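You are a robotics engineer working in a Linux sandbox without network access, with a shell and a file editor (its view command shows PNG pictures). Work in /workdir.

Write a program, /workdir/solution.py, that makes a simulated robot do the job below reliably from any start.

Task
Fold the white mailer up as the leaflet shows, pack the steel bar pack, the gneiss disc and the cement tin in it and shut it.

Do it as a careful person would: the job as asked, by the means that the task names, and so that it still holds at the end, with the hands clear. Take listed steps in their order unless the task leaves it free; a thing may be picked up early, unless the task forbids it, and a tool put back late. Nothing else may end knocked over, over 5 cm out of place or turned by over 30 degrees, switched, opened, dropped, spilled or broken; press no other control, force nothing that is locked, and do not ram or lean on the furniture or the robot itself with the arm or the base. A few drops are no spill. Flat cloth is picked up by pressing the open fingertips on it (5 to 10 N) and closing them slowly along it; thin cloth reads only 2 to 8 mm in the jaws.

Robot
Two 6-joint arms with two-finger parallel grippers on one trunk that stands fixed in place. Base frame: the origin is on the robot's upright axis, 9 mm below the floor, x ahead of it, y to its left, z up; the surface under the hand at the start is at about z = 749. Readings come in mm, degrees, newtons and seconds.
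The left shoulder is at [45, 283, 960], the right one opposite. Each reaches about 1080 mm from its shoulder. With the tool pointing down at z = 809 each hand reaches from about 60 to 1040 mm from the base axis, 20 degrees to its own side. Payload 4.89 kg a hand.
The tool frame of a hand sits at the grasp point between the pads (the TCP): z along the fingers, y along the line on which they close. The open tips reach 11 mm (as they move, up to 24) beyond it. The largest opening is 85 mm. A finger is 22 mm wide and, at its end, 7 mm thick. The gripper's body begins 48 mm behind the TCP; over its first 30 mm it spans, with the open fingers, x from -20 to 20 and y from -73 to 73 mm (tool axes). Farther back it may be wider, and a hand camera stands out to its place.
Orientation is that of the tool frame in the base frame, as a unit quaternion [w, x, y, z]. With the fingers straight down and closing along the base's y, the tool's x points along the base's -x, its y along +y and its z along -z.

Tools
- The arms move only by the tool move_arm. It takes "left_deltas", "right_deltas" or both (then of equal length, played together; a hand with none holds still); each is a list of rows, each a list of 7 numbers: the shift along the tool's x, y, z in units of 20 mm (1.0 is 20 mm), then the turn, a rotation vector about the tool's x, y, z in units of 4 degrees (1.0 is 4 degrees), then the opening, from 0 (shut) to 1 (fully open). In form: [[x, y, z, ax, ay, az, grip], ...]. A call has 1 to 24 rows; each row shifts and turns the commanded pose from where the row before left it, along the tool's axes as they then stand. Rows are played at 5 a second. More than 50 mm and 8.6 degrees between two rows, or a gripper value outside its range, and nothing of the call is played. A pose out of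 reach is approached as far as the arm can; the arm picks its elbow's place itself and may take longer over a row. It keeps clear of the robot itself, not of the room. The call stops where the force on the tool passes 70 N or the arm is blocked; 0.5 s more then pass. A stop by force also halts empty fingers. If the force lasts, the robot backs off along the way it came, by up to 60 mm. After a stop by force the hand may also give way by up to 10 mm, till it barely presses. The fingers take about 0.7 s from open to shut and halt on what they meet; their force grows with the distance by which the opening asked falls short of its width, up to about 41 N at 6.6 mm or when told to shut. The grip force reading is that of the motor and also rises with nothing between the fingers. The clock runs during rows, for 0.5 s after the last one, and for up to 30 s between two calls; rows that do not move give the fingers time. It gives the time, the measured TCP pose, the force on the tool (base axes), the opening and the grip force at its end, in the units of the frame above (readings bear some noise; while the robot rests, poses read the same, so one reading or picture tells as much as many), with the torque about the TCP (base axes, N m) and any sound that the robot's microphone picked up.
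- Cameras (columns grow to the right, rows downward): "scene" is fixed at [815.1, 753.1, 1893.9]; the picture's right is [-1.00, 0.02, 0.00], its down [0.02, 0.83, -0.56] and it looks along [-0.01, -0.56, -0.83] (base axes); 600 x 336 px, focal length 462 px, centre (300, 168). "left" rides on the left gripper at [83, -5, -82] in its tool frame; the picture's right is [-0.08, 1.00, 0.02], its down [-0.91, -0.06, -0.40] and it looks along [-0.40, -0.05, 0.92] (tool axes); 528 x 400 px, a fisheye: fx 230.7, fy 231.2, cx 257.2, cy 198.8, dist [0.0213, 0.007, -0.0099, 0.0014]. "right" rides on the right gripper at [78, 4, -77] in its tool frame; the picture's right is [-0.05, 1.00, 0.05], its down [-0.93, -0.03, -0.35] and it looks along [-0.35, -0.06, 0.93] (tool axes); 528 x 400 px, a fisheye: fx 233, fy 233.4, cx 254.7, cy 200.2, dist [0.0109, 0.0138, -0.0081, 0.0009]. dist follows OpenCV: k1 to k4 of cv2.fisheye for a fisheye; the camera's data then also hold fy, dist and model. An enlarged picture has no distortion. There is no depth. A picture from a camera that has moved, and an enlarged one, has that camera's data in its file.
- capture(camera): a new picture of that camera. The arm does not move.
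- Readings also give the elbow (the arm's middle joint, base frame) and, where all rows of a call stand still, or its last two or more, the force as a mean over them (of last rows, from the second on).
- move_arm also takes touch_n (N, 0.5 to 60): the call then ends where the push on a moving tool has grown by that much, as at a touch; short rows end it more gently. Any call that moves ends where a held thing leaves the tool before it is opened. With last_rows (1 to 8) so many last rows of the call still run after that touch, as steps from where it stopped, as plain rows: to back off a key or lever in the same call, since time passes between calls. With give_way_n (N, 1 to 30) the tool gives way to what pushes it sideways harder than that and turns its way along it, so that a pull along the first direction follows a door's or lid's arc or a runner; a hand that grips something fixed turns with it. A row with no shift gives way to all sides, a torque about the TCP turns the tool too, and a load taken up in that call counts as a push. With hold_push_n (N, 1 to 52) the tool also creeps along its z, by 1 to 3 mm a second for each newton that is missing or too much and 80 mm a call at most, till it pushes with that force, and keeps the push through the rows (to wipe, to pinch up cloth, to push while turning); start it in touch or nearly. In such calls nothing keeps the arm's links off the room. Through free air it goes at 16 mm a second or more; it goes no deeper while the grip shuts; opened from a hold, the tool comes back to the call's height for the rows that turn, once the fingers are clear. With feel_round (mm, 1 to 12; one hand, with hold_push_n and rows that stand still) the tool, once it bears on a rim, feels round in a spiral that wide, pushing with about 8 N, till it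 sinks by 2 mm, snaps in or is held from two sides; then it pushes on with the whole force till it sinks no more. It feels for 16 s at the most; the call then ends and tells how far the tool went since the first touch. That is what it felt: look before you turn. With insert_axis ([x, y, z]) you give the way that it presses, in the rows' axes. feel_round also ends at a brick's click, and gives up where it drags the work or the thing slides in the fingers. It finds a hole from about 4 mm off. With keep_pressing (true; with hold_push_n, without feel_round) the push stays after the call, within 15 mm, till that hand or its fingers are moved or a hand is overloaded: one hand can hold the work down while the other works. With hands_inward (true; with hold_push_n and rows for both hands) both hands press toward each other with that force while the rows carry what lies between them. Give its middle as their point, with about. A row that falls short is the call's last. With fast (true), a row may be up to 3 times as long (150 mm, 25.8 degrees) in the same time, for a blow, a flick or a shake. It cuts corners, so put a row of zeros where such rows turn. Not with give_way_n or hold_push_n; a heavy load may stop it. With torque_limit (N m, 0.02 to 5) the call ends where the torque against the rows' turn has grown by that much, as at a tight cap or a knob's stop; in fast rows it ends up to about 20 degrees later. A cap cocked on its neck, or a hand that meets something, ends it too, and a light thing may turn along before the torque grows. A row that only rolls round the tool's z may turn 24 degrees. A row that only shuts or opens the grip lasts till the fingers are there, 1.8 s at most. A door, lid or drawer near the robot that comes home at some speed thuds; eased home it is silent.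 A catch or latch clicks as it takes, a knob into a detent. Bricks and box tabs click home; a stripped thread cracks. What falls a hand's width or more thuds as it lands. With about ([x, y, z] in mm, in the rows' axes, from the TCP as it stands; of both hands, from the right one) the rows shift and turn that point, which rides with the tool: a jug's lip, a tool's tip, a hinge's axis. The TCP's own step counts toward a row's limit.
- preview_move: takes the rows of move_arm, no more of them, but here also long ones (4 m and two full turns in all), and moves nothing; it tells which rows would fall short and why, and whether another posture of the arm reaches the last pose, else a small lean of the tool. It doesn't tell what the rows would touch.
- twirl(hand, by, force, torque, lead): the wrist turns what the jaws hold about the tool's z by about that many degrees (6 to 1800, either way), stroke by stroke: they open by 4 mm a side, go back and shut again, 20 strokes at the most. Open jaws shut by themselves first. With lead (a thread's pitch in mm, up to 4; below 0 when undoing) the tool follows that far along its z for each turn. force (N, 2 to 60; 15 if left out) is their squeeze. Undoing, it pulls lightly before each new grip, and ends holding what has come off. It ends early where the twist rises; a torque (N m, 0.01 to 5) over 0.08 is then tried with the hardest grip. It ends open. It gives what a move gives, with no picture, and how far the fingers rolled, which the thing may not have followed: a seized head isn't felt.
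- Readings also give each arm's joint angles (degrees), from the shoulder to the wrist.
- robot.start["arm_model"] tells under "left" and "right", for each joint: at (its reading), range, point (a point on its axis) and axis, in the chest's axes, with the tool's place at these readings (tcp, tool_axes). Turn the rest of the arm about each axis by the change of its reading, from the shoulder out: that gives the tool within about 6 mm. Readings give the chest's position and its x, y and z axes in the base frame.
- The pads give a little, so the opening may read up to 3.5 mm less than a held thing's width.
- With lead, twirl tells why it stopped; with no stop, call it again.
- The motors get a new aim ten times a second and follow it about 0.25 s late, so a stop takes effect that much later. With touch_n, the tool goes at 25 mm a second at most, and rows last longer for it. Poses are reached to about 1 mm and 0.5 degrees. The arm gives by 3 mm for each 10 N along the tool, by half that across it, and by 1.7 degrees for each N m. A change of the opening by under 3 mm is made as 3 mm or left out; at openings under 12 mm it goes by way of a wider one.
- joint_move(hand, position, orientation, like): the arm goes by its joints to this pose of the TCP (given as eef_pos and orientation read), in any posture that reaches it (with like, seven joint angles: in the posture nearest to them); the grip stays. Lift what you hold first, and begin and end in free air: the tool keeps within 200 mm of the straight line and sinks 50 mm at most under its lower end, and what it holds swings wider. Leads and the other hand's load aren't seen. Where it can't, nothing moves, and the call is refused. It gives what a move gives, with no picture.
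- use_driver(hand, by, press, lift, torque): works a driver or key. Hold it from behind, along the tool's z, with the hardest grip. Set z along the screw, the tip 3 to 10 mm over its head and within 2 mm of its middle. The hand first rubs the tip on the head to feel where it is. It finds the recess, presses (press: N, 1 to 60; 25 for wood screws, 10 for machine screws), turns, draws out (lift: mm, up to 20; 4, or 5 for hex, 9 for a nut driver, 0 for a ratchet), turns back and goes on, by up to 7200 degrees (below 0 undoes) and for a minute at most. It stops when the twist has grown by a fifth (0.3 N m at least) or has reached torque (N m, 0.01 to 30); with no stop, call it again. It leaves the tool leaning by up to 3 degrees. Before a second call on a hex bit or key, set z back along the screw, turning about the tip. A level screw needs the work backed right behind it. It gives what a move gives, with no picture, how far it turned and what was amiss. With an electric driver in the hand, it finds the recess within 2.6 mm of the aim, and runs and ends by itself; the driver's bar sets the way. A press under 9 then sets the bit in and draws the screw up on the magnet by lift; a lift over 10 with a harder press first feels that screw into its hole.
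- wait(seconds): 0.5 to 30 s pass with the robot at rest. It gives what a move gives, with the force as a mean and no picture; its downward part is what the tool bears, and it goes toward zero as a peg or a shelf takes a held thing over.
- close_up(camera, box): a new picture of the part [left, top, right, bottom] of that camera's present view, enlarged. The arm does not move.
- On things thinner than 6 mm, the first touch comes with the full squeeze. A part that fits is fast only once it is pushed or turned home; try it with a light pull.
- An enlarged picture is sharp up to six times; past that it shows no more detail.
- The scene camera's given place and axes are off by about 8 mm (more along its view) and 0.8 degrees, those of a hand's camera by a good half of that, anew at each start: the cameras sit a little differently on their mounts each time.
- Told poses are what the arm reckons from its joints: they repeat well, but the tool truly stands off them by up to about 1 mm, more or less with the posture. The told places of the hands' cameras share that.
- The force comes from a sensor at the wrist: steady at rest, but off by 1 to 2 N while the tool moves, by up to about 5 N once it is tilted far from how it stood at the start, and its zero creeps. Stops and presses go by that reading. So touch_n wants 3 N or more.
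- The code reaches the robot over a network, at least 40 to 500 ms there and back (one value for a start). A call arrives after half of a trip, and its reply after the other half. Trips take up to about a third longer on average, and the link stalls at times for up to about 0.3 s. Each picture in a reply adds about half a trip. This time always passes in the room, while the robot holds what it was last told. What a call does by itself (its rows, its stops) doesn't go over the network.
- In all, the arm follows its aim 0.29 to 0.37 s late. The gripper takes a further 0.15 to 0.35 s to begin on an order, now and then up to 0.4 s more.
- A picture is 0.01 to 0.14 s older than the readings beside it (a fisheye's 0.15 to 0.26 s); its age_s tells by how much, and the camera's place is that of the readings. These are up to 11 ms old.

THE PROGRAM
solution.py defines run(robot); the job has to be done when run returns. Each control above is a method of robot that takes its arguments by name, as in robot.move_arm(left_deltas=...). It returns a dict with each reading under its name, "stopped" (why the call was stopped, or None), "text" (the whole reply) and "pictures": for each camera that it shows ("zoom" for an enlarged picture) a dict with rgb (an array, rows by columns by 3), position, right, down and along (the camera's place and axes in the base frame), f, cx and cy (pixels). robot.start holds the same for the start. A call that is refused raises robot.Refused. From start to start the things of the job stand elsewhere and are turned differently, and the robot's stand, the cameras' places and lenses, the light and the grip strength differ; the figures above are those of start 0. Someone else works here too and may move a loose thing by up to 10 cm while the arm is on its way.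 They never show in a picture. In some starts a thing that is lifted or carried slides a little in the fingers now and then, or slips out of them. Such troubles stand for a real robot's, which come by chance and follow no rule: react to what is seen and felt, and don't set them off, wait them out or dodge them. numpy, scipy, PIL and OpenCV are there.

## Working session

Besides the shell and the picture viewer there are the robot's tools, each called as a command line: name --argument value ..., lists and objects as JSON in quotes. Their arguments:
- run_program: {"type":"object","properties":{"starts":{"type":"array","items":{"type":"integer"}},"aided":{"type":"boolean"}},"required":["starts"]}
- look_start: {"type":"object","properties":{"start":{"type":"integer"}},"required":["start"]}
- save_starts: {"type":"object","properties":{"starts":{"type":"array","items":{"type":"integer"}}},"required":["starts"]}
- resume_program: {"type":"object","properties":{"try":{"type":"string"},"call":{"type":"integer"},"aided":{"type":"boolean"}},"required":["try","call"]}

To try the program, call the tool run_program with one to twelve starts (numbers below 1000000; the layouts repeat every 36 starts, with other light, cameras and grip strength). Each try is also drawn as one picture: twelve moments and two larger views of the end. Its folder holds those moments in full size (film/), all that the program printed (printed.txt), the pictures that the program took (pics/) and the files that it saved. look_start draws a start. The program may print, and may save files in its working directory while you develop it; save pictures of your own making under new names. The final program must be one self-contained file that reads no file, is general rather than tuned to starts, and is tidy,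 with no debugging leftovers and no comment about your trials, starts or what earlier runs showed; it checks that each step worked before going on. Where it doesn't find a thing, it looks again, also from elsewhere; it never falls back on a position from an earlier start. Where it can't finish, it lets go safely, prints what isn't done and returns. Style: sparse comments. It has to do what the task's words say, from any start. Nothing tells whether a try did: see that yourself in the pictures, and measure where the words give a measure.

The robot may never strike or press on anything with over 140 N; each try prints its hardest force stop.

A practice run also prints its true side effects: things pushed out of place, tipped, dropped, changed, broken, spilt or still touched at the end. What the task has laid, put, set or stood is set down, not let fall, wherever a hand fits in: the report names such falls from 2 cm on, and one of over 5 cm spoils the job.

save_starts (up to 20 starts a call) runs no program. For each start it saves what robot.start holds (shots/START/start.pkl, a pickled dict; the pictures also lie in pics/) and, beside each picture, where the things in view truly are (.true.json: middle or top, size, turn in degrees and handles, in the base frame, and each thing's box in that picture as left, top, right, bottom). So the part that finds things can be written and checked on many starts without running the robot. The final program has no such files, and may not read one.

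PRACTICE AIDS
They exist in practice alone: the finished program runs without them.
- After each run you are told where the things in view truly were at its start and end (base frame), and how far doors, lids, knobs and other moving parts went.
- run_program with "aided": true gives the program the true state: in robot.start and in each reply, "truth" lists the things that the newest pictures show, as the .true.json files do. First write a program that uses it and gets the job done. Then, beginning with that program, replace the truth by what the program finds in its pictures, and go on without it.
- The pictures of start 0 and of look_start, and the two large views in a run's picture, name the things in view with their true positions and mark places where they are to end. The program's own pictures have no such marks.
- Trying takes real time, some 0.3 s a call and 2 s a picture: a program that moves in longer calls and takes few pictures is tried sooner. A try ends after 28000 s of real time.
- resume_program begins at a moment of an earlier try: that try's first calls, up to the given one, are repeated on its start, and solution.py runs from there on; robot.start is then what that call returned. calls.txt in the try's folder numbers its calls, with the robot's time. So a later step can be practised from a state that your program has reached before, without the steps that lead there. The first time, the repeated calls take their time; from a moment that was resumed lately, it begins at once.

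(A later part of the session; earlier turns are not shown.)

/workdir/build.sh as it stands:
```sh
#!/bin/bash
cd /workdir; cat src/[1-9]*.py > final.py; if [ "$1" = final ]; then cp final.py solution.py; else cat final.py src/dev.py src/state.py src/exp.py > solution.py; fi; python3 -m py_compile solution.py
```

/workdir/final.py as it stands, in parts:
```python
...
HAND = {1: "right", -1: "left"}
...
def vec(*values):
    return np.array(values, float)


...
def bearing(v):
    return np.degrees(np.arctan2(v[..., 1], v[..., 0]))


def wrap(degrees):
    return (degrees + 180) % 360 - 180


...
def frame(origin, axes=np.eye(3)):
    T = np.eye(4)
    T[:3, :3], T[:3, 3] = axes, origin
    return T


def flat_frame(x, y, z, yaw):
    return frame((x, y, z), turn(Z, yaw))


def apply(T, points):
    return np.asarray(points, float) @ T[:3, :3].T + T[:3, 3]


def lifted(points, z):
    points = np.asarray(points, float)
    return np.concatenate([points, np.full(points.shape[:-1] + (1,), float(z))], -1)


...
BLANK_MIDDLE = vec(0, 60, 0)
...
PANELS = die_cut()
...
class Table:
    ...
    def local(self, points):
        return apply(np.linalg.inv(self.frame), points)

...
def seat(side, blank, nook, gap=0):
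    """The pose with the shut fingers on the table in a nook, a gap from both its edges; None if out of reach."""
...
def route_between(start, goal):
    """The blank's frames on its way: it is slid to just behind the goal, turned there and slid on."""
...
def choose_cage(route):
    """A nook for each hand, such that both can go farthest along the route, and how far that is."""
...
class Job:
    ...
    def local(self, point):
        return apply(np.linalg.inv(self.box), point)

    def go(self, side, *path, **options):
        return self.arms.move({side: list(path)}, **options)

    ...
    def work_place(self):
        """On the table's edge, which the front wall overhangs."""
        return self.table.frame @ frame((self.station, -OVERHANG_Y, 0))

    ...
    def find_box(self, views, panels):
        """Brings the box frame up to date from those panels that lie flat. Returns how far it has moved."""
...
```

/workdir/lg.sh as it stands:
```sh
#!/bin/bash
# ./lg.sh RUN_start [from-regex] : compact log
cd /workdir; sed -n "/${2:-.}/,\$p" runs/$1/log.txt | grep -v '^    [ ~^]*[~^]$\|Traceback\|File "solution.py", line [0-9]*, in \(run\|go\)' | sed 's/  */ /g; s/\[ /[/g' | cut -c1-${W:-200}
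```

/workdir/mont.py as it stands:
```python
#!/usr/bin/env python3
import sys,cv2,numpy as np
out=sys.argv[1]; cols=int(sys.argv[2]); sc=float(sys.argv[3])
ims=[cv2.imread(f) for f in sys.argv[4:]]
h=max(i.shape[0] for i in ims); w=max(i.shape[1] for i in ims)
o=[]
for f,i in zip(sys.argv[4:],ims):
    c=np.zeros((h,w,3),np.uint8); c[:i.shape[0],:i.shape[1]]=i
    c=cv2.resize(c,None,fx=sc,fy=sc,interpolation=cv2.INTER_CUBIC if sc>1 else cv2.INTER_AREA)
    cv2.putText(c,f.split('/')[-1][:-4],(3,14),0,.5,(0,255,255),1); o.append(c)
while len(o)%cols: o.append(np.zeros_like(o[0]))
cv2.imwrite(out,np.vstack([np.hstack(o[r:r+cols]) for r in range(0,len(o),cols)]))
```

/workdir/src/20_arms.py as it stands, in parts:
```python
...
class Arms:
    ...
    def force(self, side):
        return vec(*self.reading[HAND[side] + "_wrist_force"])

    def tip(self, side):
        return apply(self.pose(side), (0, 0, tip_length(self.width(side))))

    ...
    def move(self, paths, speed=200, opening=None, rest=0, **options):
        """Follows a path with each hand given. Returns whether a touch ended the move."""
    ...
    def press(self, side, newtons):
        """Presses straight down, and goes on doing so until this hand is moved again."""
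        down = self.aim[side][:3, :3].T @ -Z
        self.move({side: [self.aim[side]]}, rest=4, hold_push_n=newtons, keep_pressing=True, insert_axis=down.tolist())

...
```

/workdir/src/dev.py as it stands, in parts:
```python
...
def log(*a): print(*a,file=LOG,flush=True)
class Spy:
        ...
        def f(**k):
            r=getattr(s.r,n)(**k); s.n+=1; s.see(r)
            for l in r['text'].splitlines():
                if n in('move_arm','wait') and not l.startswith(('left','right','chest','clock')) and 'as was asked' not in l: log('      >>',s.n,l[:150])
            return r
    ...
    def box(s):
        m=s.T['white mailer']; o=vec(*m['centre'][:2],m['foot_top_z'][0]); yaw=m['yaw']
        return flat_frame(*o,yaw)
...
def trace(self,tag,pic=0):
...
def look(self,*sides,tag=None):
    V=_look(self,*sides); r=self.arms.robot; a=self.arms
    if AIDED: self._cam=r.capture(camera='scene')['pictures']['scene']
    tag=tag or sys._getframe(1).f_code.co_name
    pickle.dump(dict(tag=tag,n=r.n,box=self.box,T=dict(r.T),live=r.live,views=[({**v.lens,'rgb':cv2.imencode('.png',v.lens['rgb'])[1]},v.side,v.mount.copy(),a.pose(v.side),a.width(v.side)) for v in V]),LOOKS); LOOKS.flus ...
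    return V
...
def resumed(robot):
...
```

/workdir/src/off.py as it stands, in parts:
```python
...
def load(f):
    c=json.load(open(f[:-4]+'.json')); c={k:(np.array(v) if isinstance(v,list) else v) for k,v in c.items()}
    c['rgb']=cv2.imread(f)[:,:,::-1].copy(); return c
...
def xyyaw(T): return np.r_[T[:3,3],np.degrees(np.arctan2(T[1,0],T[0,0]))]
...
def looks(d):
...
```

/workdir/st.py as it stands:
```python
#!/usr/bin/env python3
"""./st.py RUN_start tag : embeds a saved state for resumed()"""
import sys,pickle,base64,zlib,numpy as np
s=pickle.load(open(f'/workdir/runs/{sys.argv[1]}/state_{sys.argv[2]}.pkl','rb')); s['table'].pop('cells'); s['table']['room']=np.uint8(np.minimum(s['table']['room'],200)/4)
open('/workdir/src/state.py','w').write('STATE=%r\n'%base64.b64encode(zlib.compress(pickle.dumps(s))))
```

View /workdir/pics/m.png

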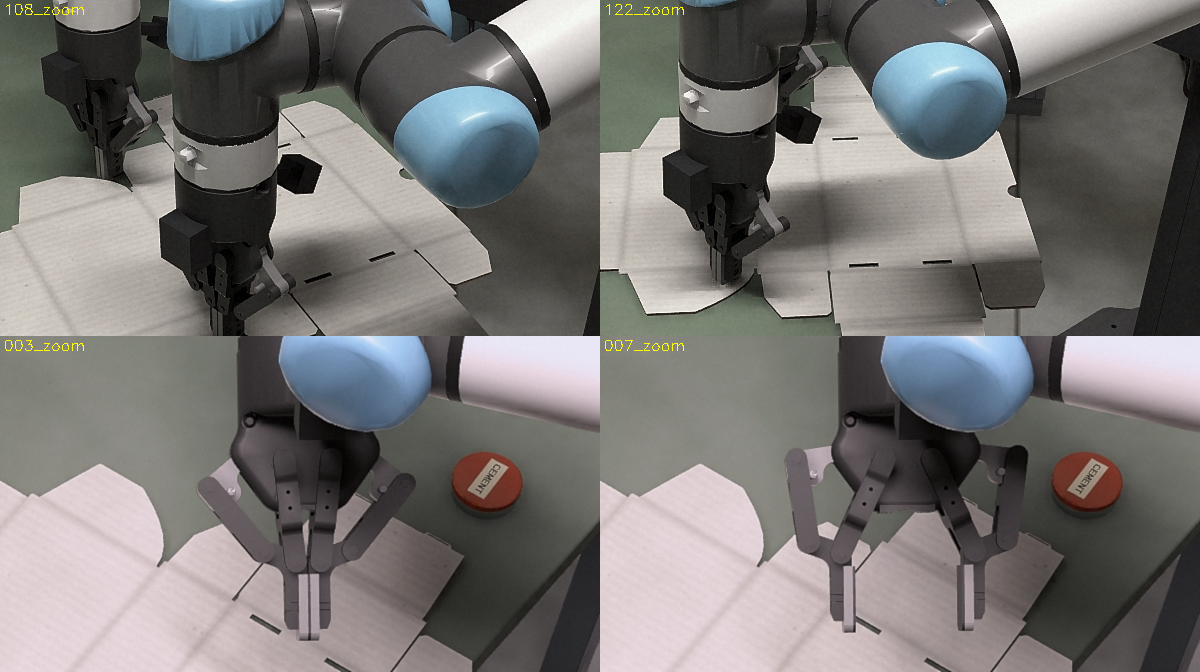

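View /workdir/runs/032_start14/film.png

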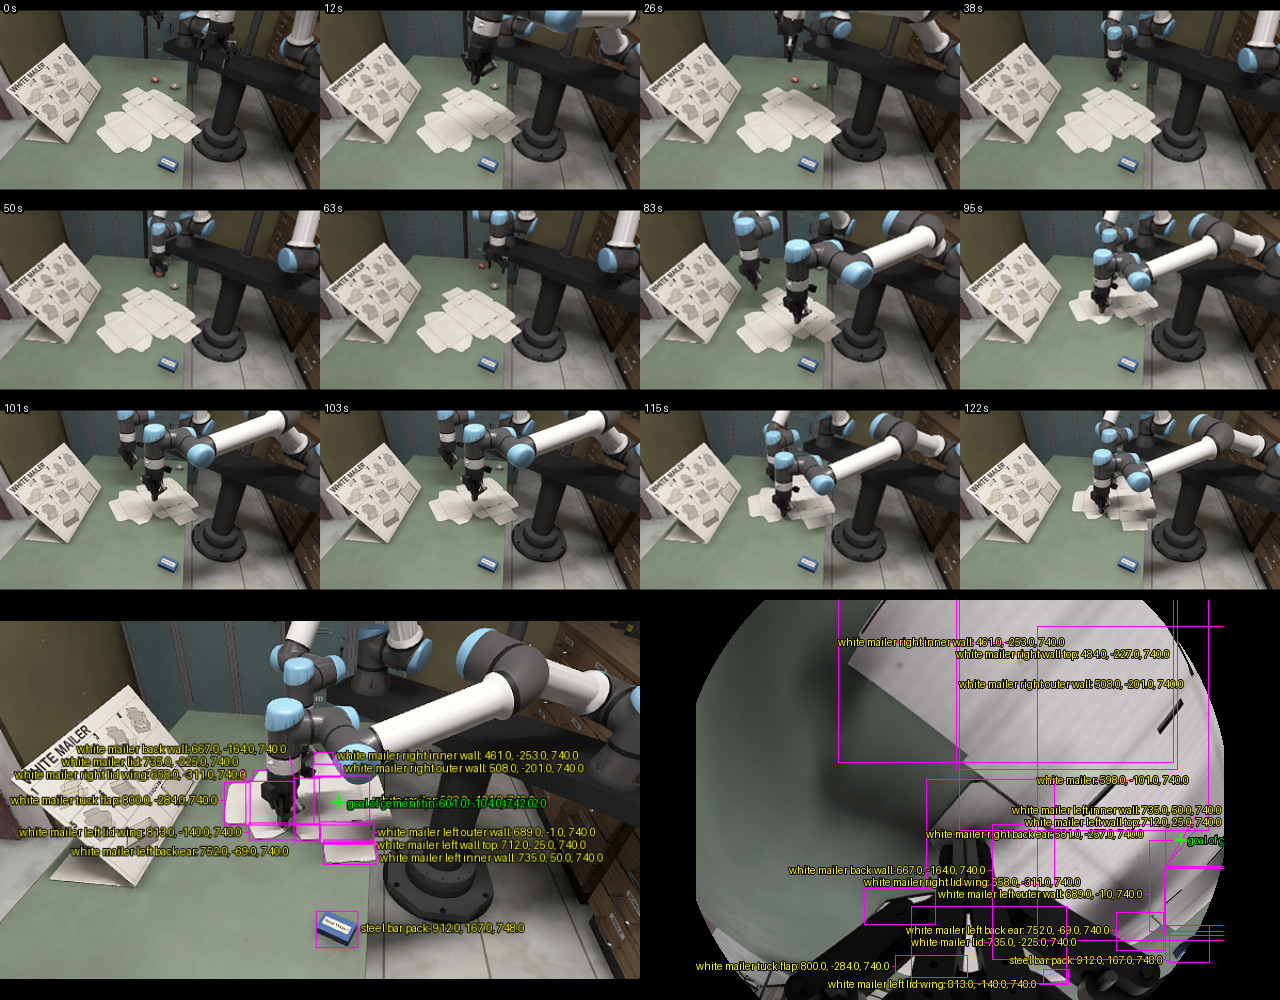

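```bash
cd /workdir && cat > src/exp.py <<'EOF'
def run(robot):
    r,j=resumed(robot); arms=j.arms
    try:
        z=j.box[2,3]; j.box=r.box(); j.box[2,3]=z; j.find_box(j.look(),PANELS)
        route=route_between(j.box,j.work_place())[:-2]; nooks,count=choose_cage(route)
        def seats(blanks,gap,height): return {s:[frame(height*Z)@seat(s,b,nooks[s],gap) for b in blanks] for s in nooks}
        arms.move(seats(route[:1],7,8)); j.trace('above')
        arms.move(seats(route[:1],7,-1.5),speed=20,rest=2); j.trace('h')
        arms.move(seats(route[:1],2.2,-1.5),speed=40); j.trace('in')
        for b in route[1:]:
            arms.move(seats([b],2.2,-1.5),speed=90); j.box=b; j.trace('step')
        for g,h,v in ((2.2,-1.5,60),(2.2,0,60),(2.2,-1.5,90),(.7,-2.5,60)):
            route=route[::-1]
            arms.move(seats(route,g,h),speed=v); j.box=route[-1]; j.trace('%s %s %s'%(g,h,v))
    except Exception: log(traceback.format_exc()); j.trace('error',1)
EOF
./build.sh
```

```text
(no output)
```

resume_program --try "031_start14" --call 78 --aided true

```text
start 14: the program ran to its end; ended at 117 s after 19 calls; force stops 1, the hardest at 70 N; side effects: none; picture: runs/033_start14/film.png
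truly, at the start (base frame, mm): white mailer middle [715.0, -80.0, 740.0], turned -94.0 degrees; steel bar pack middle [912.0, 167.0, 748.0], turned -74.0 degrees; white mailer inside top [719.0, -80.0, 742.0], turned -94.0 degrees; gneiss disc middle [496.0, -153.0, 747.0], turned 33.0 degrees; cement tin middle [526.0, -284.0, 747.0], turned -110.0 degrees; white mailer left front ear middle [631.0, 53.0, 740.0], turned to -0.0 degrees (shut 90.0, open 0.0); white mailer left inner wall middle [727.0, 124.0, 740.0], turned to 0.0 degrees (shut 90.0, open 0.0); white mailer left wall top middle [725.0, 90.0, 740.0], turned to 0.0 degrees (shut 90.0, open 0.0); white mailer left outer wall middle [723.0, 55.0, 740.0], turned to 0.0 degrees (shut 90.0, open 0.0); white mailer right front ear middle [615.0, -201.0, 740.0], turned to -0.0 degrees (shut 90.0, open 0.0); white mailer right inner wall middle [702.0, -284.0, 740.0], turned to 0.0 degrees (shut 90.0, open 0.0); white mailer right wall top middle [704.0, -249.0, 740.0], turned to 0.0 degrees (shut 90.0, open 0.0); white mailer front wall middle [622.0, -74.0, 740.0], turned to 0.0 degrees (shut 90.0, open 0.0); white mailer left back ear middle [814.0, 42.0, 740.0], turned to 0.0 degrees (shut 90.0, open 0.0); white mailer right outer wall middle [706.0, -215.0, 740.0], turned to 0.0 degrees (shut 90.0, open 0.0); white mailer back wall middle [808.0, -86.0, 740.0], turned to -0.0 degrees (shut 90.0, open 0.0)
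truly, at the end (base frame, mm): white mailer middle [611.0, -128.0, 740.0], turned -128.0 degrees; steel bar pack middle [912.0, 167.0, 748.0], turned -74.0 degrees; white mailer inside top [614.0, -130.0, 742.0], turned -128.0 degrees; gneiss disc middle [302.0, -275.0, 747.0], turned 33.0 degrees; white mailer right back ear middle [604.0, -285.0, 740.0], turned to 0.0 degrees (shut 90.0, open 0.0); white mailer left back ear middle [762.0, -84.0, 740.0], turned to -0.0 degrees (shut 90.0, open 0.0); white mailer left lid wing middle [828.0, -152.0, 740.0], turned to -0.0 degrees (shut 90.0, open 0.0); white mailer right lid wing middle [685.0, -333.0, 740.0], turned to -0.0 degrees (shut 90.0, open 0.0); white mailer right outer wall middle [528.0, -234.0, 740.0], turned to -0.0 degrees (shut 90.0, open 0.0); white mailer back wall middle [684.0, -186.0, 740.0], turned to -0.0 degrees (shut 90.0, open 0.0); white mailer left outer wall middle [694.0, -22.0, 740.0], turned to 0.0 degrees (shut 90.0, open 0.0); white mailer lid middle [756.0, -242.0, 740.0], turned to 0.1 degrees (shut 90.0, open 0.0); white mailer right wall top middle [506.0, -261.0, 740.0], turned to 0.2 degrees (shut 90.0, open 0.0); white mailer left wall top middle [716.0, 6.0, 740.0], turned to 0.0 degrees (shut 90.0, open 0.0); white mailer right inner wall middle [485.0, -288.0, 740.0], turned to 0.0 degrees (shut 90.0, open 0.0); white mailer left inner wall middle [737.0, 33.0, 740.0], turned to 0.0 degrees (shut 90.0, open 0.0)
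truly, parts that move: white mailer left front ear turns from 90 (shut) to 0 (open) degrees: -0 at the start, -0 to -0 on the way, -0 at the end; white mailer left inner wall turns from 90 (shut) to 0 (open) degrees: 0 at the start, 0 to 0 on the way, 0 at the end; white mailer left wall top turns from 90 (shut) to 0 (open) degrees: 0 at the start, 0 to 0 on the way, 0 at the end; white mailer left outer wall turns from 90 (shut) to 0 (open) degrees: 0 at the start, 0 to 0 on the way, 0 at the end; white mailer right front ear turns from 90 (shut) to 0 (open) degrees: -0 at the start, -0 to -0 on the way, -0 at the end; white mailer right inner wall turns from 90 (shut) to 0 (open) degrees: 0 at the start, 0 to 0 on the way, 0 at the end; white mailer right wall top turns from 90 (shut) to 0 (open) degrees: 0 at the start, 0 to 0.2 on the way, 0.2 at the end; white mailer front wall turns from 90 (shut) to 0 (open) degrees: 0 at the start, 0 to 0 on the way, 0 at the end
```

```bash
cd /workdir && ./lg.sh 033_start14
```

```text
 box agreed 0.92
 6 104.1 above l[-146 138 8] e1 w0 F[0 0 0] r[148 140 8] e1 w0 F[-1 1 1] box [0 -1 0 0] 
 7 105.8 h l[-146 138 0] e2 w0 F[0 -1 3] r[148 140 0] e2 w0 F[0 1 3] box [0 -1 0 0] 
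 8 106.9 in l[-133 135 0] e1 w0 F[-1 0 3] r[134 136 0] e2 w0 F[2 1 3] box [0 -1 0 0] 
 9 107.8 step l[-133 134 0] e1 w0 F[0 -3 5] r[134 135 0] e1 w0 F[0 -2 4] box [0 -6 0 0] 
 10 108.8 step l[-132 134 0] e1 w0 F[-1 -2 4] r[133 137 0] e2 w0 F[-2 2 3] box [6 -1 2 0] 
 11 109.7 step l[-132 135 -1] e1 w0 F[0 -2 3] r[132 136 0] e2 w0 F[-1 2 3] box [10 -4 3 0] 
 12 110.6 step l[-132 135 1] e2 w0 F[-1 -3 5] r[131 136 0] e2 w0 F[-1 3 3] box [11 -4 3 0] 
 13 111.5 step l[-131 135 2] e3 w0 F[-2 -3 7] r[132 136 0] e2 w0 F[-1 2 3] box [12 -7 4 0] 
 14 112.4 step l[-130 136 2] e3 w0 F[-3 -2 5] r[132 135 0] e2 w0 F[-1 2 3] box [15 -7 4 0] 
 15 113.3 step l[-129 135 3] e4 w0 F[-2 -3 7] r[132 135 0] e2 w0 F[-1 3 4] box [16 -7 4 0] 
 16 114.2 step l[-127 135 4] e4 w0 F[-3 -3 7] r[132 134 0] e2 w0 F[0 2 2] box [17 -8 5 0] 
 17 115.2 step l[-125 138 3] e4 w0 F[0 3 6] r[133 135 0] e2 w0 F[1 4 5] box [16 -5 4 0] 
 >> 18 stops so far: 1, the hardest at 70 N
 >> 18 stopped in row 7 (right hand): the force on the tool passed its limit at 70 N (the readings are from after the stop); the commanded pose is now the me
 arms.move(seats(route,g,h),speed=v); j.box=route[-1]; j.trace('%s %s %s'%(g,h,v))
 File "solution.py", line 254, in move
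 raise Failed("a move was " + stopped)
<run_path>.Failed: a move was stopped in row 7 (right hand): the force on the tool passed its limit at 70 N (the readings are from after the stop); the commanded pose is now the measured one

 19 117.1 error l[-144 112 0] e0 w0 F[1 -3 4] r[108 178 0] e0 w0 F[0 0 1] box [20 14 16 0] 
```

```bash
cd /workdir && cat > /tmp/a.py <<'EOF'
import sys; sys.path[:0]=['/workdir/src','/workdir']
from off import *; from final import *; import final
np.set_printoptions(precision=0,suppress=True,linewidth=200)
s=pickle.load(open('runs/031_start14/state_placed.pkl','rb')); E=s['table']['frame']; inv=np.linalg.inv(E)
def over(inv,B,lim=12):
    o=[]
    P={k:p[3] for k,p in PANELS.items()}
    for s in HAND:
        for e in HAND: P['tab%+d'%e,s]=[(s*x,e*y) for x in(233,237) for y in(20,44)]
    for k,p in P.items():
        v=apply(inv@B,lifted(p,0))[:,1]
        if v.min()<lim: o.append('%s %.0f..%.0f'%(k if isinstance(k,str) else k[0]+'%+d'%k[1],v.min(),v.max()))
    return ', '.join(o)
for p in((715,-80,-94),(591,-137,-109),(586,-125,-116),(587,-115,-122),(593,-84,-139),(611,-128,-128)):
    print(p,over(inv,flat_frame(p[0],p[1],738,p[2])))
TB=pickle.load(open('/workdir/pics/tables.pkl','rb'))
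for i in range(36):
    t,B=TB[i]; inv=np.linalg.inv(t.frame); print(i,xyyaw(inv@B@frame(BLANK_MIDDLE))[[0,1,3]],over(inv,B,0))
EOF
python3 /tmp/a.py
```

```text
(715, -80, -94) front -17..176, front ear-1 -49..21, outer-1 -29..100, top-1 -31..49, inner-1 -75..44, tab+1-1 -30..-11, tab-1-1 -71..-52
(591, -137, -109) floor 3..222, front -47..120, front ear-1 -64..2, outer-1 -35..105, top-1 -35..65, inner-1 -67..61, tab+1-1 -7..15, tab-1-1 -60..-38
(586, -125, -116) floor -3..203, front -57..93, front ear-1 -68..-4, outer-1 -34..107, top-1 -33..74, inner-1 -59..70, tab+1-1 6..29, tab-1-1 -51..-27
(587, -115, -122) floor -4..188, front -60..73, front ear-1 -68..-5, outer-1 -29..112, top-1 -27..85, inner-1 -47..82, tab-1-1 -38..-14
(593, -84, -139) floor 0..141, front -62..18, front ear+1 -42..20, front ear-1 -60..-2, outer-1 -7..124, top-1 -3..115, inner-1 -5..114, tab-1-1 6..30
(611, -128, -128) front -30..86, front ear-1 -35..27, outer-1 10..149, inner-1 -1..125, tab-1-1 9..33
0 [-635.  152.    5.] front -40..39, front ear+1 -21..41, front ear-1 -38..20
1 [-639.  163.   11.] front -38..63, front ear-1 -40..21
2 [-584.  217. -123.] 
3 [-600.  164.    2.] front -24..46, front ear+1 -14..45, front ear-1 -22..36
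4 [-619.  179.   20.] front -28..100, front ear-1 -35..28, inner-1 -9..119
5 [-488.  212.  -55.] front ear+1 -11..59, inner+1 -45..70, tab+1+1 -4..13, tab-1+1 -41..-24
6 [-527.  192.  -12.] front -9..93, front ear+1 -11..50
7 [-632.  210.   12.] 
8 [-520.  198.   23.] front -11..125, front ear-1 -20..44, inner-1 -1..128
9 [-642.  225.   20.] 
10 [-603.  195.   -3.] 
11 [-651.  183.  -62.] front ear+1 -33..36, outer+1 -22..93, top+1 -26..35, inner+1 -77..29, tab+1+1 -45..-31, tab-1+1 -75..-61
12 [-582.  199.    8.] 
13 [-554.  163.   -4.] front -28..49, front ear+1 -26..31, front ear-1 -11..50
14 [-608.  179.   50.] front -17..176, front ear-1 -48..22, outer-1 -28..102, top-1 -30..52, inner-1 -73..46, tab+1-1 -28..-9, tab-1-1 -69..-50
15 [-624.  171.   -1.] front -16..52, front ear+1 -14..44, front ear-1 -8..50
16 [-610.  178.   -8.] front -19..71, front ear+1 -19..40
17 [-561.  204.  -21.] front -3..126, front ear+1 -10..53
18 [-630.  198.    3.] 
19 [-611.  186.   36.] front -22..147, front ear-1 -41..26, outer-1 -12..127, top-1 -13..86, inner-1 -46..82, tab-1-1 -39..-17
20 [-549.  180.  -38.] front -27..146, front ear+1 -48..20, outer+1 -20..118, top+1 -21..76, inner+1 -55..71, tab-1+1 -49..-28
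21 [-595.  210.   48.] front ear-1 -18..52, inner-1 -40..81, tab-1-1 -36..-16
22 [-633.  208.   -3.] 
23 [-584.  237.   -7.] 
24 [-589.  185.   -5.] front -8..73, front ear+1 -6..52
25 [-586.  205.  -20.] front -3..126, front ear+1 -10..53
26 [-535.  242.   -2.] 
27 [-650.  256.   78.] 
28 [-511.  243.   20.] 
29 [-529.  161.   12.] front -39..62, front ear-1 -41..19
30 [-609.  241.  159.] flap -9..100
31 [-607.  183.  -30.] front -26..129, front ear+1 -39..25, outer+1 -7..134, top+1 -6..99, inner+1 -34..95, tab-1+1 -26..-3
32 [-598.  217.  -11.] 
33 [-598.  163.  -10.] front -36..60, front ear+1 -37..23
34 [-557.  169.    3.] front -20..53, front ear+1 -8..52, front ear-1 -18..40
35 [-611.  234.   42.] inner-1 -8..117, tab-1-1 -2..19
```

```bash
cd /workdir && ls runs/033_start14/pics/*zoom.png; ./mont.py pics/m.png 2 1 runs/033_start14/pics/*zoom.png runs/033_start14/film/11*; cat runs/033_start14/printed.txt | head
```

```text
runs/033_start14/pics/117_zoom.png
```

View /workdir/pics/m.png

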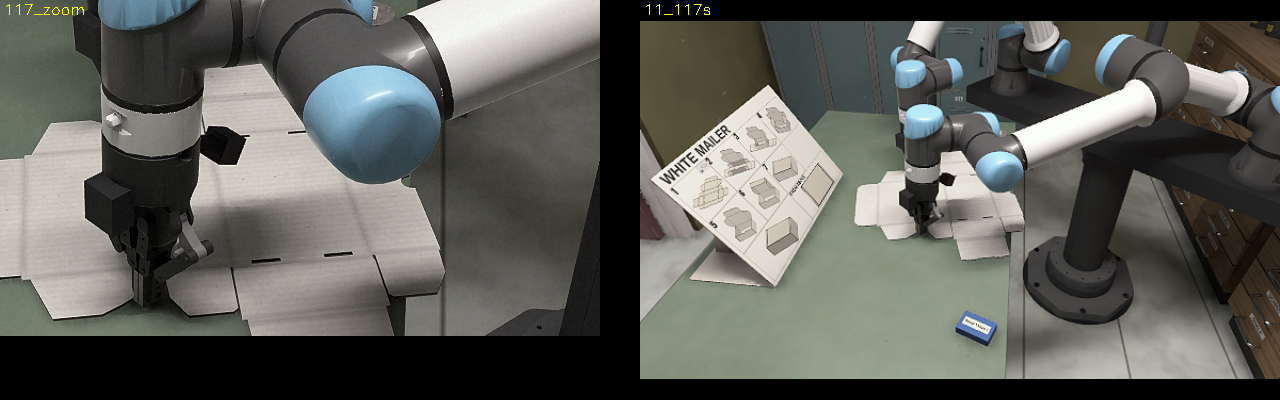

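```bash
cd /workdir && grep -h -A3 cage runs/031_start{1,29}/log.txt | cut -c1-150; cat > src/exp.py <<'EOF'
def run(robot):
    r,j=resumed(robot); arms=j.arms
    try:
        z=j.box[2,3]; j.box=r.box(); j.box[2,3]=z; j.find_box(j.look(),PANELS)
        j.go(1,j.at((60,0,100),(15,0),0),j.at((60,0,6),(15,0),0)); arms.press(1,40)
        for name,p,n in (('wing',(-116,140.2),(-0.573,-0.819)),('wing2',(-139,169),(-0.861,-0.508)),('ear',(-156.3,90),(-1,0))):
            p,n=vec(*p),vec(*n)
            for what,rel,half in (('narrow',0,11),('corner',35,13),('back',90,7)):
                if name=='wing' and what!='back': continue
                cam=wrap(2*(bearing(n)+rel+90))/2-90
                def at(d,h=0.3): return j.at((*(p+n*(half+d)),h),(0,0),cam)
                j.go(-1,frame(20*Z)@arms.aim[-1],at(3,25),at(3,6)); j.go(-1,at(3),speed=20,rest=2)
                f0=arms.force(-1); o=[]
                for d in (1,0,-1,-2,-3):
                    j.go(-1,at(d),speed=10,rest=2); t=j.local(arms.tip(-1)); f=j.box[:3,:3].T@(arms.force(-1)-f0)
                    o.append('d%.1f z%.1f F%.0f/%.0f'%((t[:2]-p)@n-half,t[2],f[:2]@n,f[2]))
                log(name,what,' | '.join(o)); j.go(-1,at(3),speed=30)
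        j.trace('end')
    except Exception: log(traceback.format_exc()); j.trace('error',1)
EOF
./build.sh
```

```text
   cage {1: ('wing', 1), -1: ('wing', -1)} 7 7
   box agreed 0.99
 52  95.8 down       l[-143  138    0] e3 w0 F[ 1 -1  3] r[147 138   0] e0 w0 F[0 0 0] box [ 0 -1  0  0] 
 54  99.3 slid       l[-122  133    0] e2 w0 F[-1  0  0] r[129 134   1] e1 w0 F[0 0 0] box [0 1 0 0] 
--
   cage {1: ('wing', 1), -1: ('wing', -1)} 27 27
   box agreed 0.99
 66  92.5 down       l[-147  136    0] e0 w0 F[0 0 1] r[146 136   0] e0 w0 F[0 1 1] box [ 0 -1  0  0] 
 68  98.7 slid       l[-129  133    0] e1 w0 F[ 0 -1  0] r[129 133   0] e1 w0 F[0 1 2] box [0 0 1 0] 
```

resume_program --try "031_start14" --call 78 --aided true

```text
start 14: the program ran to its end; ended at 191 s after 63 calls; force stops 0; side effects: sp box is still touched; picture: runs/034_start14/film.png
truly, at the start (base frame, mm): white mailer middle [715.0, -80.0, 740.0], turned -94.0 degrees; steel bar pack middle [912.0, 167.0, 748.0], turned -74.0 degrees; white mailer inside top [719.0, -80.0, 742.0], turned -94.0 degrees; gneiss disc middle [496.0, -153.0, 747.0], turned 33.0 degrees; cement tin middle [526.0, -284.0, 747.0], turned -110.0 degrees; white mailer left front ear middle [631.0, 53.0, 740.0], turned to -0.0 degrees (shut 90.0, open 0.0); white mailer left inner wall middle [727.0, 124.0, 740.0], turned to 0.0 degrees (shut 90.0, open 0.0); white mailer left wall top middle [725.0, 90.0, 740.0], turned to 0.0 degrees (shut 90.0, open 0.0); white mailer left outer wall middle [723.0, 55.0, 740.0], turned to 0.0 degrees (shut 90.0, open 0.0); white mailer right front ear middle [615.0, -201.0, 740.0], turned to -0.0 degrees (shut 90.0, open 0.0); white mailer right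 inner wall middle [702.0, -284.0, 740.0], turned to 0.0 degrees (shut 90.0, open 0.0); white mailer right wall top middle [704.0, -249.0, 740.0], turned to 0.0 degrees (shut 90.0, open 0.0); white mailer front wall middle [622.0, -74.0, 740.0], turned to 0.0 degrees (shut 90.0, open 0.0); white mailer left back ear middle [814.0, 42.0, 740.0], turned to 0.0 degrees (shut 90.0, open 0.0); white mailer right outer wall middle [706.0, -215.0, 740.0], turned to 0.0 degrees (shut 90.0, open 0.0); white mailer back wall middle [808.0, -86.0, 740.0], turned to -0.0 degrees (shut 90.0, open 0.0)
truly, at the end (base frame, mm): white mailer middle [594.0, -138.0, 740.0], turned -110.0 degrees; steel bar pack middle [912.0, 167.0, 748.0], turned -74.0 degrees; white mailer inside top [597.0, -139.0, 742.0], turned -110.0 degrees; white mailer left back ear middle [723.0, -49.0, 740.0], turned to -0.0 degrees (shut 90.0, open 0.0); white mailer right outer wall middle [548.0, -265.0, 740.0], turned to 0.0 degrees (shut 90.0, open 0.0); white mailer left wall top middle [651.0, 22.0, 740.0], turned to 0.0 degrees (shut 90.0, open 0.0); white mailer left outer wall middle [640.0, -11.0, 740.0], turned to -0.0 degrees (shut 90.0, open 0.0); white mailer left inner wall middle [663.0, 54.0, 740.0], turned to 0.0 degrees (shut 90.0, open 0.0); white mailer right wall top middle [536.0, -298.0, 740.0], turned to 0.2 degrees (shut 90.0, open 0.0); white mailer right back ear middle [637.0, -289.0, 740.0], turned to 0.0 degrees (shut 90.0, open 0.0); white mailer left lid wing middle [807.0, -93.0, 740.0], turned to -0.0 degrees (shut 90.0, open 0.0); white mailer right front ear middle [464.0, -227.0, 740.0], turned to 0.0 degrees (shut 90.0, open 0.0); white mailer back wall middle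 [681.0, -170.0, 740.0], turned to 0.0 degrees (shut 90.0, open 0.0); white mailer front wall middle [506.0, -107.0, 740.0], turned to 0.0 degrees (shut 90.0, open 0.0); white mailer right inner wall middle [524.0, -330.0, 740.0], turned to 0.0 degrees (shut 90.0, open 0.0); white mailer left front ear middle [551.0, 13.0, 740.0], turned to 0.0 degrees (shut 90.0, open 0.0)
truly, parts that move: white mailer left front ear turns from 90 (shut) to 0 (open) degrees: -0 at the start, -0 to -0 on the way, 0 at the end; white mailer left inner wall turns from 90 (shut) to 0 (open) degrees: 0 at the start, 0 to 0 on the way, 0 at the end; white mailer left wall top turns from 90 (shut) to 0 (open) degrees: 0 at the start, 0 to 0 on the way, 0 at the end; white mailer left outer wall turns from 90 (shut) to 0 (open) degrees: 0 at the start, 0 to 0 on the way, -0 at the end; white mailer right front ear turns from 90 (shut) to 0 (open) degrees: -0 at the start, -0 to -0 on the way, 0 at the end; white mailer right inner wall turns from 90 (shut) to 0 (open) degrees: 0 at the start, 0 to 0 on the way, 0 at the end; white mailer right wall top turns from 90 (shut) to 0 (open) degrees: 0 at the start, 0 to 0.2 on the way, 0.2 at the end; white mailer front wall turns from 90 (shut) to 0 (open) degrees: 0 at the start, 0 to 0 on the way, 0 at the end
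```

```bash
cd /workdir && ./lg.sh 034_start14
```

```text
 box agreed 0.92
wing back d1.9 z0.9 F3/-2 | d1.3 z1.0 F5/-1 | d0.8 z0.9 F6/-0 | d-0.3 z0.7 F6/-0 | d-1.8 z1.1 F6/-0
wing2 narrow d0.8 z-0.2 F0/0 | d0.0 z-0.3 F1/-0 | d-0.9 z-0.5 F2/-0 | d-1.3 z-0.5 F5/-0 | d-1.9 z-0.3 F5/-1
wing2 corner d1.2 z-0.1 F0/-0 | d-0.0 z-0.5 F-0/0 | d-1.1 z-0.3 F0/1 | d-1.5 z-0.3 F1/1 | d-2.7 z-0.3 F2/1
wing2 back d1.0 z-0.4 F-0/0 | d0.0 z0.1 F-0/-0 | d-1.0 z-0.3 F0/0 | d-2.0 z0.2 F-0/-0 | d-2.9 z-0.1 F1/0
ear narrow d0.6 z0.1 F-0/0 | d0.1 z0.0 F3/0 | d0.1 z0.0 F4/1 | d0.1 z0.1 F6/0 | d-0.0 z0.1 F9/1
ear corner d1.0 z-0.2 F1/1 | d-0.1 z0.6 F-0/0 | d-0.9 z0.3 F2/1 | d-1.3 z0.3 F4/1 | d-1.6 z0.3 F4/1
ear back d0.6 z0.4 F0/-0 | d-0.8 z-0.3 F0/-0 | d-1.0 z0.4 F2/-0 | d-1.2 z0.2 F3/-1 | d-1.4 z0.0 F5/0
 63 191.3 end l[-166 90 0] e1 w0 F[0 0 0] r[59 3 5] e2 w0 F[2 -4 40] box [0 3 -1 0] 
```

```bash
cd /workdir
cat > src/exp.py <<'EOF'
def run(robot):
    r,j=resumed(robot); arms=j.arms
    try:
        z=j.box[2,3]; j.box=r.box(); j.box[2,3]=z; j.find_box(j.look(),PANELS)
        route=route_between(j.box,j.work_place()); nooks,count=choose_cage(route)
        def seats(blanks,gap,height): return {s:[frame(height*Z)@seat(s,b,nooks[s],gap) for b in blanks] for s in nooks}
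        arms.move(seats(route[:1],7,8)); j.trace('above')
        arms.move(seats(route[:1],7,0.2),speed=20,rest=2); j.trace('h')
        arms.move(seats(route[:1],1,0.2),speed=20); j.trace('in')
        far=route_between(j.work_place()@frame(BLANK_MIDDLE+39*Y)@flat_frame(0,0,0,55)@frame(-BLANK_MIDDLE),j.work_place())
        for route in (route,far[::-1],far):
            log(arms.move(seats(route,1,0.2),speed=25,touch_n=15)); j.box=route[-1]; j.trace('slid')
    except Exception: log(traceback.format_exc()); j.trace('error',1)
EOF
./build.sh
```

```text
(no output)
```

resume_program --try "031_start14" --call 78 --aided true

```text
start 14: the program ran to its end; ended at 117 s after 12 calls; force stops 0; side effects: sp box lid is still touched; sp box left dust is still touched; sp box right back ear is still touched; picture: runs/035_start14/film.png
truly, at the start (base frame, mm): white mailer middle [715.0, -80.0, 740.0], turned -94.0 degrees; steel bar pack middle [912.0, 167.0, 748.0], turned -74.0 degrees; white mailer inside top [719.0, -80.0, 742.0], turned -94.0 degrees; gneiss disc middle [496.0, -153.0, 747.0], turned 33.0 degrees; cement tin middle [526.0, -284.0, 747.0], turned -110.0 degrees; white mailer left front ear middle [631.0, 53.0, 740.0], turned to -0.0 degrees (shut 90.0, open 0.0); white mailer left inner wall middle [727.0, 124.0, 740.0], turned to 0.0 degrees (shut 90.0, open 0.0); white mailer left wall top middle [725.0, 90.0, 740.0], turned to 0.0 degrees (shut 90.0, open 0.0); white mailer left outer wall middle [723.0, 55.0, 740.0], turned to 0.0 degrees (shut 90.0, open 0.0); white mailer right front ear middle [615.0, -201.0, 740.0], turned to -0.0 degrees (shut 90.0, open 0.0); white mailer right inner wall middle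 [702.0, -284.0, 740.0], turned to 0.0 degrees (shut 90.0, open 0.0); white mailer right wall top middle [704.0, -249.0, 740.0], turned to 0.0 degrees (shut 90.0, open 0.0); white mailer front wall middle [622.0, -74.0, 740.0], turned to 0.0 degrees (shut 90.0, open 0.0); white mailer left back ear middle [814.0, 42.0, 740.0], turned to 0.0 degrees (shut 90.0, open 0.0); white mailer right outer wall middle [706.0, -215.0, 740.0], turned to 0.0 degrees (shut 90.0, open 0.0); white mailer back wall middle [808.0, -86.0, 740.0], turned to -0.0 degrees (shut 90.0, open 0.0)
truly, at the end (base frame, mm): white mailer middle [592.0, -96.0, 740.0], turned -128.0 degrees; steel bar pack middle [912.0, 167.0, 748.0], turned -74.0 degrees; white mailer inside top [595.0, -98.0, 742.0], turned -128.0 degrees; white mailer right back ear middle [584.0, -253.0, 740.0], turned to -0.0 degrees (shut 90.0, open 0.0); white mailer left lid wing middle [809.0, -121.0, 740.0], turned to 0.0 degrees (shut 90.0, open 0.0); white mailer left back ear middle [743.0, -53.0, 740.0], turned to 0.1 degrees (shut 90.0, open 0.0); white mailer right lid wing middle [665.0, -302.0, 740.0], turned to 0.0 degrees (shut 90.0, open 0.0); white mailer lid middle [736.0, -211.0, 740.0], turned to 0.0 degrees (shut 90.0, open 0.0); white mailer right outer wall middle [508.0, -202.0, 740.0], turned to 0.0 degrees (shut 90.0, open 0.0); white mailer right wall top middle [486.0, -229.0, 740.0], turned to 0.2 degrees (shut 90.0, open 0.0); white mailer back wall middle [665.0, -154.0, 740.0], turned to -0.0 degrees (shut 90.0, open 0.0); white mailer right inner wall middle [465.0, -256.0, 740.0], turned to 0.0 degrees (shut 90.0, open 0.0); white mailer tuck flap middle [805.0, -265.0, 740.0], turned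 to 0.0 degrees (shut 90.0, open 0.0); white mailer left outer wall middle [676.0, 10.0, 740.0], turned to 0.0 degrees (shut 90.0, open 0.0); white mailer left wall top middle [698.0, 37.0, 740.0], turned to 0.0 degrees (shut 90.0, open 0.0); white mailer right front ear middle [441.0, -139.0, 740.0], turned to 0.0 degrees (shut 90.0, open 0.0)
truly, parts that move: white mailer left front ear turns from 90 (shut) to 0 (open) degrees: -0 at the start, -0 to -0 on the way, -0 at the end; white mailer left inner wall turns from 90 (shut) to 0 (open) degrees: 0 at the start, 0 to 0 on the way, 0 at the end; white mailer left wall top turns from 90 (shut) to 0 (open) degrees: 0 at the start, 0 to 0 on the way, 0 at the end; white mailer left outer wall turns from 90 (shut) to 0 (open) degrees: 0 at the start, 0 to 0 on the way, 0 at the end; white mailer right front ear turns from 90 (shut) to 0 (open) degrees: -0 at the start, -0 to -0 on the way, 0 at the end; white mailer right inner wall turns from 90 (shut) to 0 (open) degrees: 0 at the start, 0 to 0 on the way, 0 at the end; white mailer right wall top turns from 90 (shut) to 0 (open) degrees: 0 at the start, 0 to 0.2 on the way, 0.2 at the end; white mailer front wall turns from 90 (shut) to 0 (open) degrees: 0 at the start, 0 to 0 on the way, 0 at the end
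```

```bash
cd /workdir && ./lg.sh 035_start14
```

```text
 box agreed 0.92
 6 104.1 above l[-146 138 7] e1 w0 F[0 0 0] r[148 140 8] e1 w0 F[-1 1 1] box [0 -1 0 0] 
 7 105.6 h l[-146 138 0] e1 w0 F[0 0 1] r[148 140 1] e1 w0 F[0 1 1] box [0 -1 0 0] 
 8 107.3 in l[-129 134 0] e1 w0 F[0 0 0] r[131 134 0] e0 w0 F[0 1 0] box [0 -1 0 0] 
False
 10 114.6 slid l[-121 137 3] e3 w0 F[0 3 4] r[129 134 3] e3 w0 F[0 5 7] box [17 -2 15 0] 
True
 11 115.8 slid l[-36 182 3] e0 w0 F[2 1 4] r[104 -24 3] e0 w0 F[3 2 5] box [-72 -11 -40 0] 
True
 12 117.0 slid l[-121 136 3] e0 w0 F[1 -1 2] r[126 138 3] e0 w0 F[-3 2 6] box [17 0 16 0] 
```

```bash
cd /workdir && cat > /tmp/b.py <<'EOF'
exec(open('/tmp/a.py').read().split('for p in((715')[0])
W=E@frame((s['station'],80,0)); R=route_between(flat_frame(591,-137,738,-109),W)
import re
for d in('032_start14','033_start14'):
    rows=[re.search(r'box \[(.*?)\]',l).group(1).split() for l in open(f'runs/{d}/log.txt') if ' step ' in l]
    for b,r in zip(R[1:],rows):
        B=b@flat_frame(float(r[0]),float(r[1]),0,float(r[2])); print(xyyaw(inv@b@frame(BLANK_MIDDLE)),xyyaw(inv@B@frame(BLANK_MIDDLE)),[o for o in over(inv,B,25).split(', ') if 'ear-' in o or 'tab' in o], apply(inv@B,[(-75,298,0),(233,55,0),(233,-55,0)])[:,:2].ravel())
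B=flat_frame(592,-96,738,-128); print(over(inv,B,25))
EOF
python3 /tmp/b.py
```

```text
[-481.  168.   -0.   35.] [-482.  167.   -0.   35.] ['front ear-1 -59..7', 'tab+1-1 -2..20', 'tab-1-1 -54..-32'] [-680.  319. -288.  297. -225.  207.]
[-485.  175.    0.   35.] [-484.  175.    0.   36.] ['front ear-1 -51..15', 'tab+1-1 3..25', 'tab-1-1 -49..-27'] [-684.  323. -292.  308. -228.  219.]
[-485.  175.    0.   31.] [-483.  174.    0.   33.] ['front ear-1 -50..15', 'tab+1-1 12..34', 'tab-1-1 -42..-19'] [-675.  333. -284.  295. -225.  203.]
[-485.  175.    0.   26.] [-483.  170.    0.   29.] ['front ear-1 -51..13', 'tab+1-1 19..42', 'tab-1-1 -36..-13'] [-665.  341. -277.  280. -223.  184.]
[-485.  175.    0.   22.] [-483.  168.    0.   27.] ['front ear-1 -52..12', 'tab-1-1 -32..-9'] [-657.  346. -273.  269. -223.  171.]
[-485.  175.    0.   18.] [-482.  167.    0.   25.] ['front ear-1 -51..12', 'tab-1-1 -26..-2'] [-649.  353. -268.  259. -222.  159.]
[-485.  175.    0.   13.] [-482.  168.    0.   23.] ['front ear-1 -50..14', 'tab-1-1 -21..2'] [-644.  357. -265.  255. -222.  154.]
[-485.  175.    0.    9.] [-480.  168.    0.   21.] ['front ear-1 -47..16', 'tab-1-1 -13..11'] [-635.  364. -261.  246. -222.  143.]
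[-485.  175.    0.    4.] [-481.  174.    0.   16.] ['front ear-1 -36..26', 'tab-1-1 7..31'] [-620.  381. -256.  235. -225.  129.]
[-485.  175.    0.   -0.] [-482.  178.    0.   12.] ['front ear-1 -26..35'] [-605.  395. -254.  221. -231.  114.]
[-485.  163.    0.   -0.] [-483.  170.    0.   12.] ['front ear-1 -33..27', 'tab-1-1 19..43'] [-606.  387. -255.  214. -232.  106.]
[-481.  168.   -0.   35.] [-478.  163.   -0.   35.] ['front ear-1 -62..4', 'tab+1-1 -6..16', 'tab-1-1 -58..-36'] [-676.  315. -284.  293. -221.  203.]
[-485.  175.    0.   35.] [-481.  176.    0.   37.] ['front ear-1 -50..17', 'tab+1-1 2..23', 'tab-1-1 -49..-28'] [-685.  321. -292.  313. -226.  225.]
[-485.  175.    0.   31.] [-477.  175.    0.   34.] ['front ear-1 -50..16', 'tab+1-1 10..32', 'tab-1-1 -43..-21'] [-671.  331. -280.  300. -219.  209.]
[-485.  175.    0.   26.] [-476.  175.    0.   29.] ['front ear-1 -47..17', 'tab+1-1 24..47', 'tab-1-1 -32..-9'] [-658.  346. -271.  285. -217.  189.]
[-485.  175.    0.   22.] [-475.  171.    0.   26.] ['front ear-1 -48..16', 'tab-1-1 -26..-3'] [-647.  353. -263.  269. -215.  170.]
[-485.  175.    0.   18.] [-473.  171.    0.   22.] ['front ear-1 -44..19', 'tab-1-1 -12..11'] [-630.  365. -254.  252. -214.  150.]
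[-485.  175.    0.   13.] [-472.  171.    0.   17.] ['front ear-1 -40..22', 'tab-1-1 1..26'] [-614.  376. -248.  235. -215.  130.]
[-485.  175.    0.    9.] [-472.  169.    0.   14.] ['front ear-1 -37..24', 'tab-1-1 11..36'] [-602.  382. -245.  219. -218.  112.]
[-485.  175.    0.    4.] [-473.  171.    0.    8.] ['front ear-1 -26..33'] [-582.  395. -242.  200. -226.   91.]
floor -8..168, front -67..48, front ear+1 -10..60, front ear-1 -72..-10, outer-1 -27..112, top-1 -24..91, inner-1 -38..88, tab-1-1 -28..-4
```

```bash
cd /workdir && cat > src/exp.py <<'EOF'
def run(robot):
    r,j=resumed(robot); arms=j.arms
    try:
        z=j.box[2,3]; j.box=r.box(); j.box[2,3]=z; j.find_box(j.look(),PANELS)
        route=route_between(j.box,j.work_place()); nooks,count=choose_cage(route)
        def seats(blanks,gap,height): return {s:[frame(height*Z)@seat(s,b,nooks[s],gap) for b in blanks] for s in nooks}
        arms.move(seats(route[:1],7,8)); j.trace('above')
        arms.move(seats(route[:1],7,-1),speed=20,rest=2); j.trace('h')
        arms.move(seats(route[:1],1,-2.5),speed=20); j.trace('in')
        far=route_between(j.work_place()@frame(BLANK_MIDDLE+39*Y)@flat_frame(0,0,0,55)@frame(-BLANK_MIDDLE),j.work_place())
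        for route in (route,far[::-1],far):
          for k in range(0,len(route),4):
            t=arms.move(seats(route[k:k+4],1,-2.5),speed=25,touch_n=25); j.box=route[k:k+4][-1]; j.trace('slid %d'%t)
    except Exception: log(traceback.format_exc()); j.trace('error',1)
EOF
./build.sh
```

```text
(no output)
```

resume_program --try "031_start14" --call 78 --aided true

```text
start 14: the program ran to its end; ended at 138 s after 21 calls; force stops 0; side effects: sp box right back ear is still touched; sp box left back ear is still touched; picture: runs/036_start14/film.png
truly, at the start (base frame, mm): white mailer middle [715.0, -80.0, 740.0], turned -94.0 degrees; steel bar pack middle [912.0, 167.0, 748.0], turned -74.0 degrees; white mailer inside top [719.0, -80.0, 742.0], turned -94.0 degrees; gneiss disc middle [496.0, -153.0, 747.0], turned 33.0 degrees; cement tin middle [526.0, -284.0, 747.0], turned -110.0 degrees; white mailer left front ear middle [631.0, 53.0, 740.0], turned to -0.0 degrees (shut 90.0, open 0.0); white mailer left inner wall middle [727.0, 124.0, 740.0], turned to 0.0 degrees (shut 90.0, open 0.0); white mailer left wall top middle [725.0, 90.0, 740.0], turned to 0.0 degrees (shut 90.0, open 0.0); white mailer left outer wall middle [723.0, 55.0, 740.0], turned to 0.0 degrees (shut 90.0, open 0.0); white mailer right front ear middle [615.0, -201.0, 740.0], turned to -0.0 degrees (shut 90.0, open 0.0); white mailer right inner wall middle [702.0, -284.0, 740.0], turned to 0.0 degrees (shut 90.0, open 0.0); white mailer right wall top middle [704.0, -249.0, 740.0], turned to 0.0 degrees (shut 90.0, open 0.0); white mailer front wall middle [622.0, -74.0, 740.0], turned to 0.0 degrees (shut 90.0, open 0.0); white mailer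 left back ear middle [814.0, 42.0, 740.0], turned to 0.0 degrees (shut 90.0, open 0.0); white mailer right outer wall middle [706.0, -215.0, 740.0], turned to 0.0 degrees (shut 90.0, open 0.0); white mailer back wall middle [808.0, -86.0, 740.0], turned to -0.0 degrees (shut 90.0, open 0.0)
truly, at the end (base frame, mm): white mailer middle [607.0, -89.0, 740.0], turned -144.0 degrees; steel bar pack middle [912.0, 167.0, 748.0], turned -74.0 degrees; white mailer inside top [609.0, -92.0, 742.0], turned -144.0 degrees; white mailer right back ear middle [558.0, -238.0, 740.0], turned to 0.0 degrees (shut 90.0, open 0.0); white mailer left back ear middle [764.0, -89.0, 740.0], turned to 0.0 degrees (shut 90.0, open 0.0); white mailer left lid wing middle [809.0, -172.0, 740.0], turned to 0.0 degrees (shut 90.0, open 0.0); white mailer right lid wing middle [622.0, -307.0, 740.0], turned to 0.0 degrees (shut 90.0, open 0.0); white mailer back wall middle [662.0, -165.0, 740.0], turned to -0.0 degrees (shut 90.0, open 0.0); white mailer right outer wall middle [498.0, -168.0, 740.0], turned to -0.0 degrees (shut 90.0, open 0.0); white mailer lid middle [715.0, -239.0, 740.0], turned to 0.0 degrees (shut 90.0, open 0.0); white mailer left outer wall middle [717.0, -10.0, 740.0], turned to -0.0 degrees (shut 90.0, open 0.0); white mailer right wall top middle [469.0, -189.0, 740.0], turned to 0.2 degrees (shut 90.0, open 0.0); white mailer left wall top middle [745.0, 10.0, 740.0], turned to 0.0 degrees (shut 90.0, open 0.0); white mailer right inner wall middle [442.0, -209.0, 740.0], turned to 0.0 degrees (shut 90.0, open 0.0); white mailer left inner wall middle [773.0, 30.0, 740.0], turned to 0.0 degrees (shut 90.0, open 0.0); white mailer tuck flap middle [767.0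, -310.0, 740.0], turned to 0.0 degrees (shut 90.0, open 0.0)
truly, parts that move: white mailer left front ear turns from 90 (shut) to 0 (open) degrees: -0 at the start, -0 to -0 on the way, -0 at the end; white mailer left inner wall turns from 90 (shut) to 0 (open) degrees: 0 at the start, 0 to 0 on the way, 0 at the end; white mailer left wall top turns from 90 (shut) to 0 (open) degrees: 0 at the start, 0 to 0 on the way, 0 at the end; white mailer left outer wall turns from 90 (shut) to 0 (open) degrees: 0 at the start, 0 to 0 on the way, -0 at the end; white mailer right front ear turns from 90 (shut) to 0 (open) degrees: -0 at the start, -0 to -0 on the way, -0 at the end; white mailer right inner wall turns from 90 (shut) to 0 (open) degrees: 0 at the start, 0 to 0 on the way, 0 at the end; white mailer right wall top turns from 90 (shut) to 0 (open) degrees: 0 at the start, 0 to 0.2 on the way, 0.2 at the end; white mailer front wall turns from 90 (shut) to 0 (open) degrees: 0 at the start, 0 to 0 on the way, 0 at the end
```

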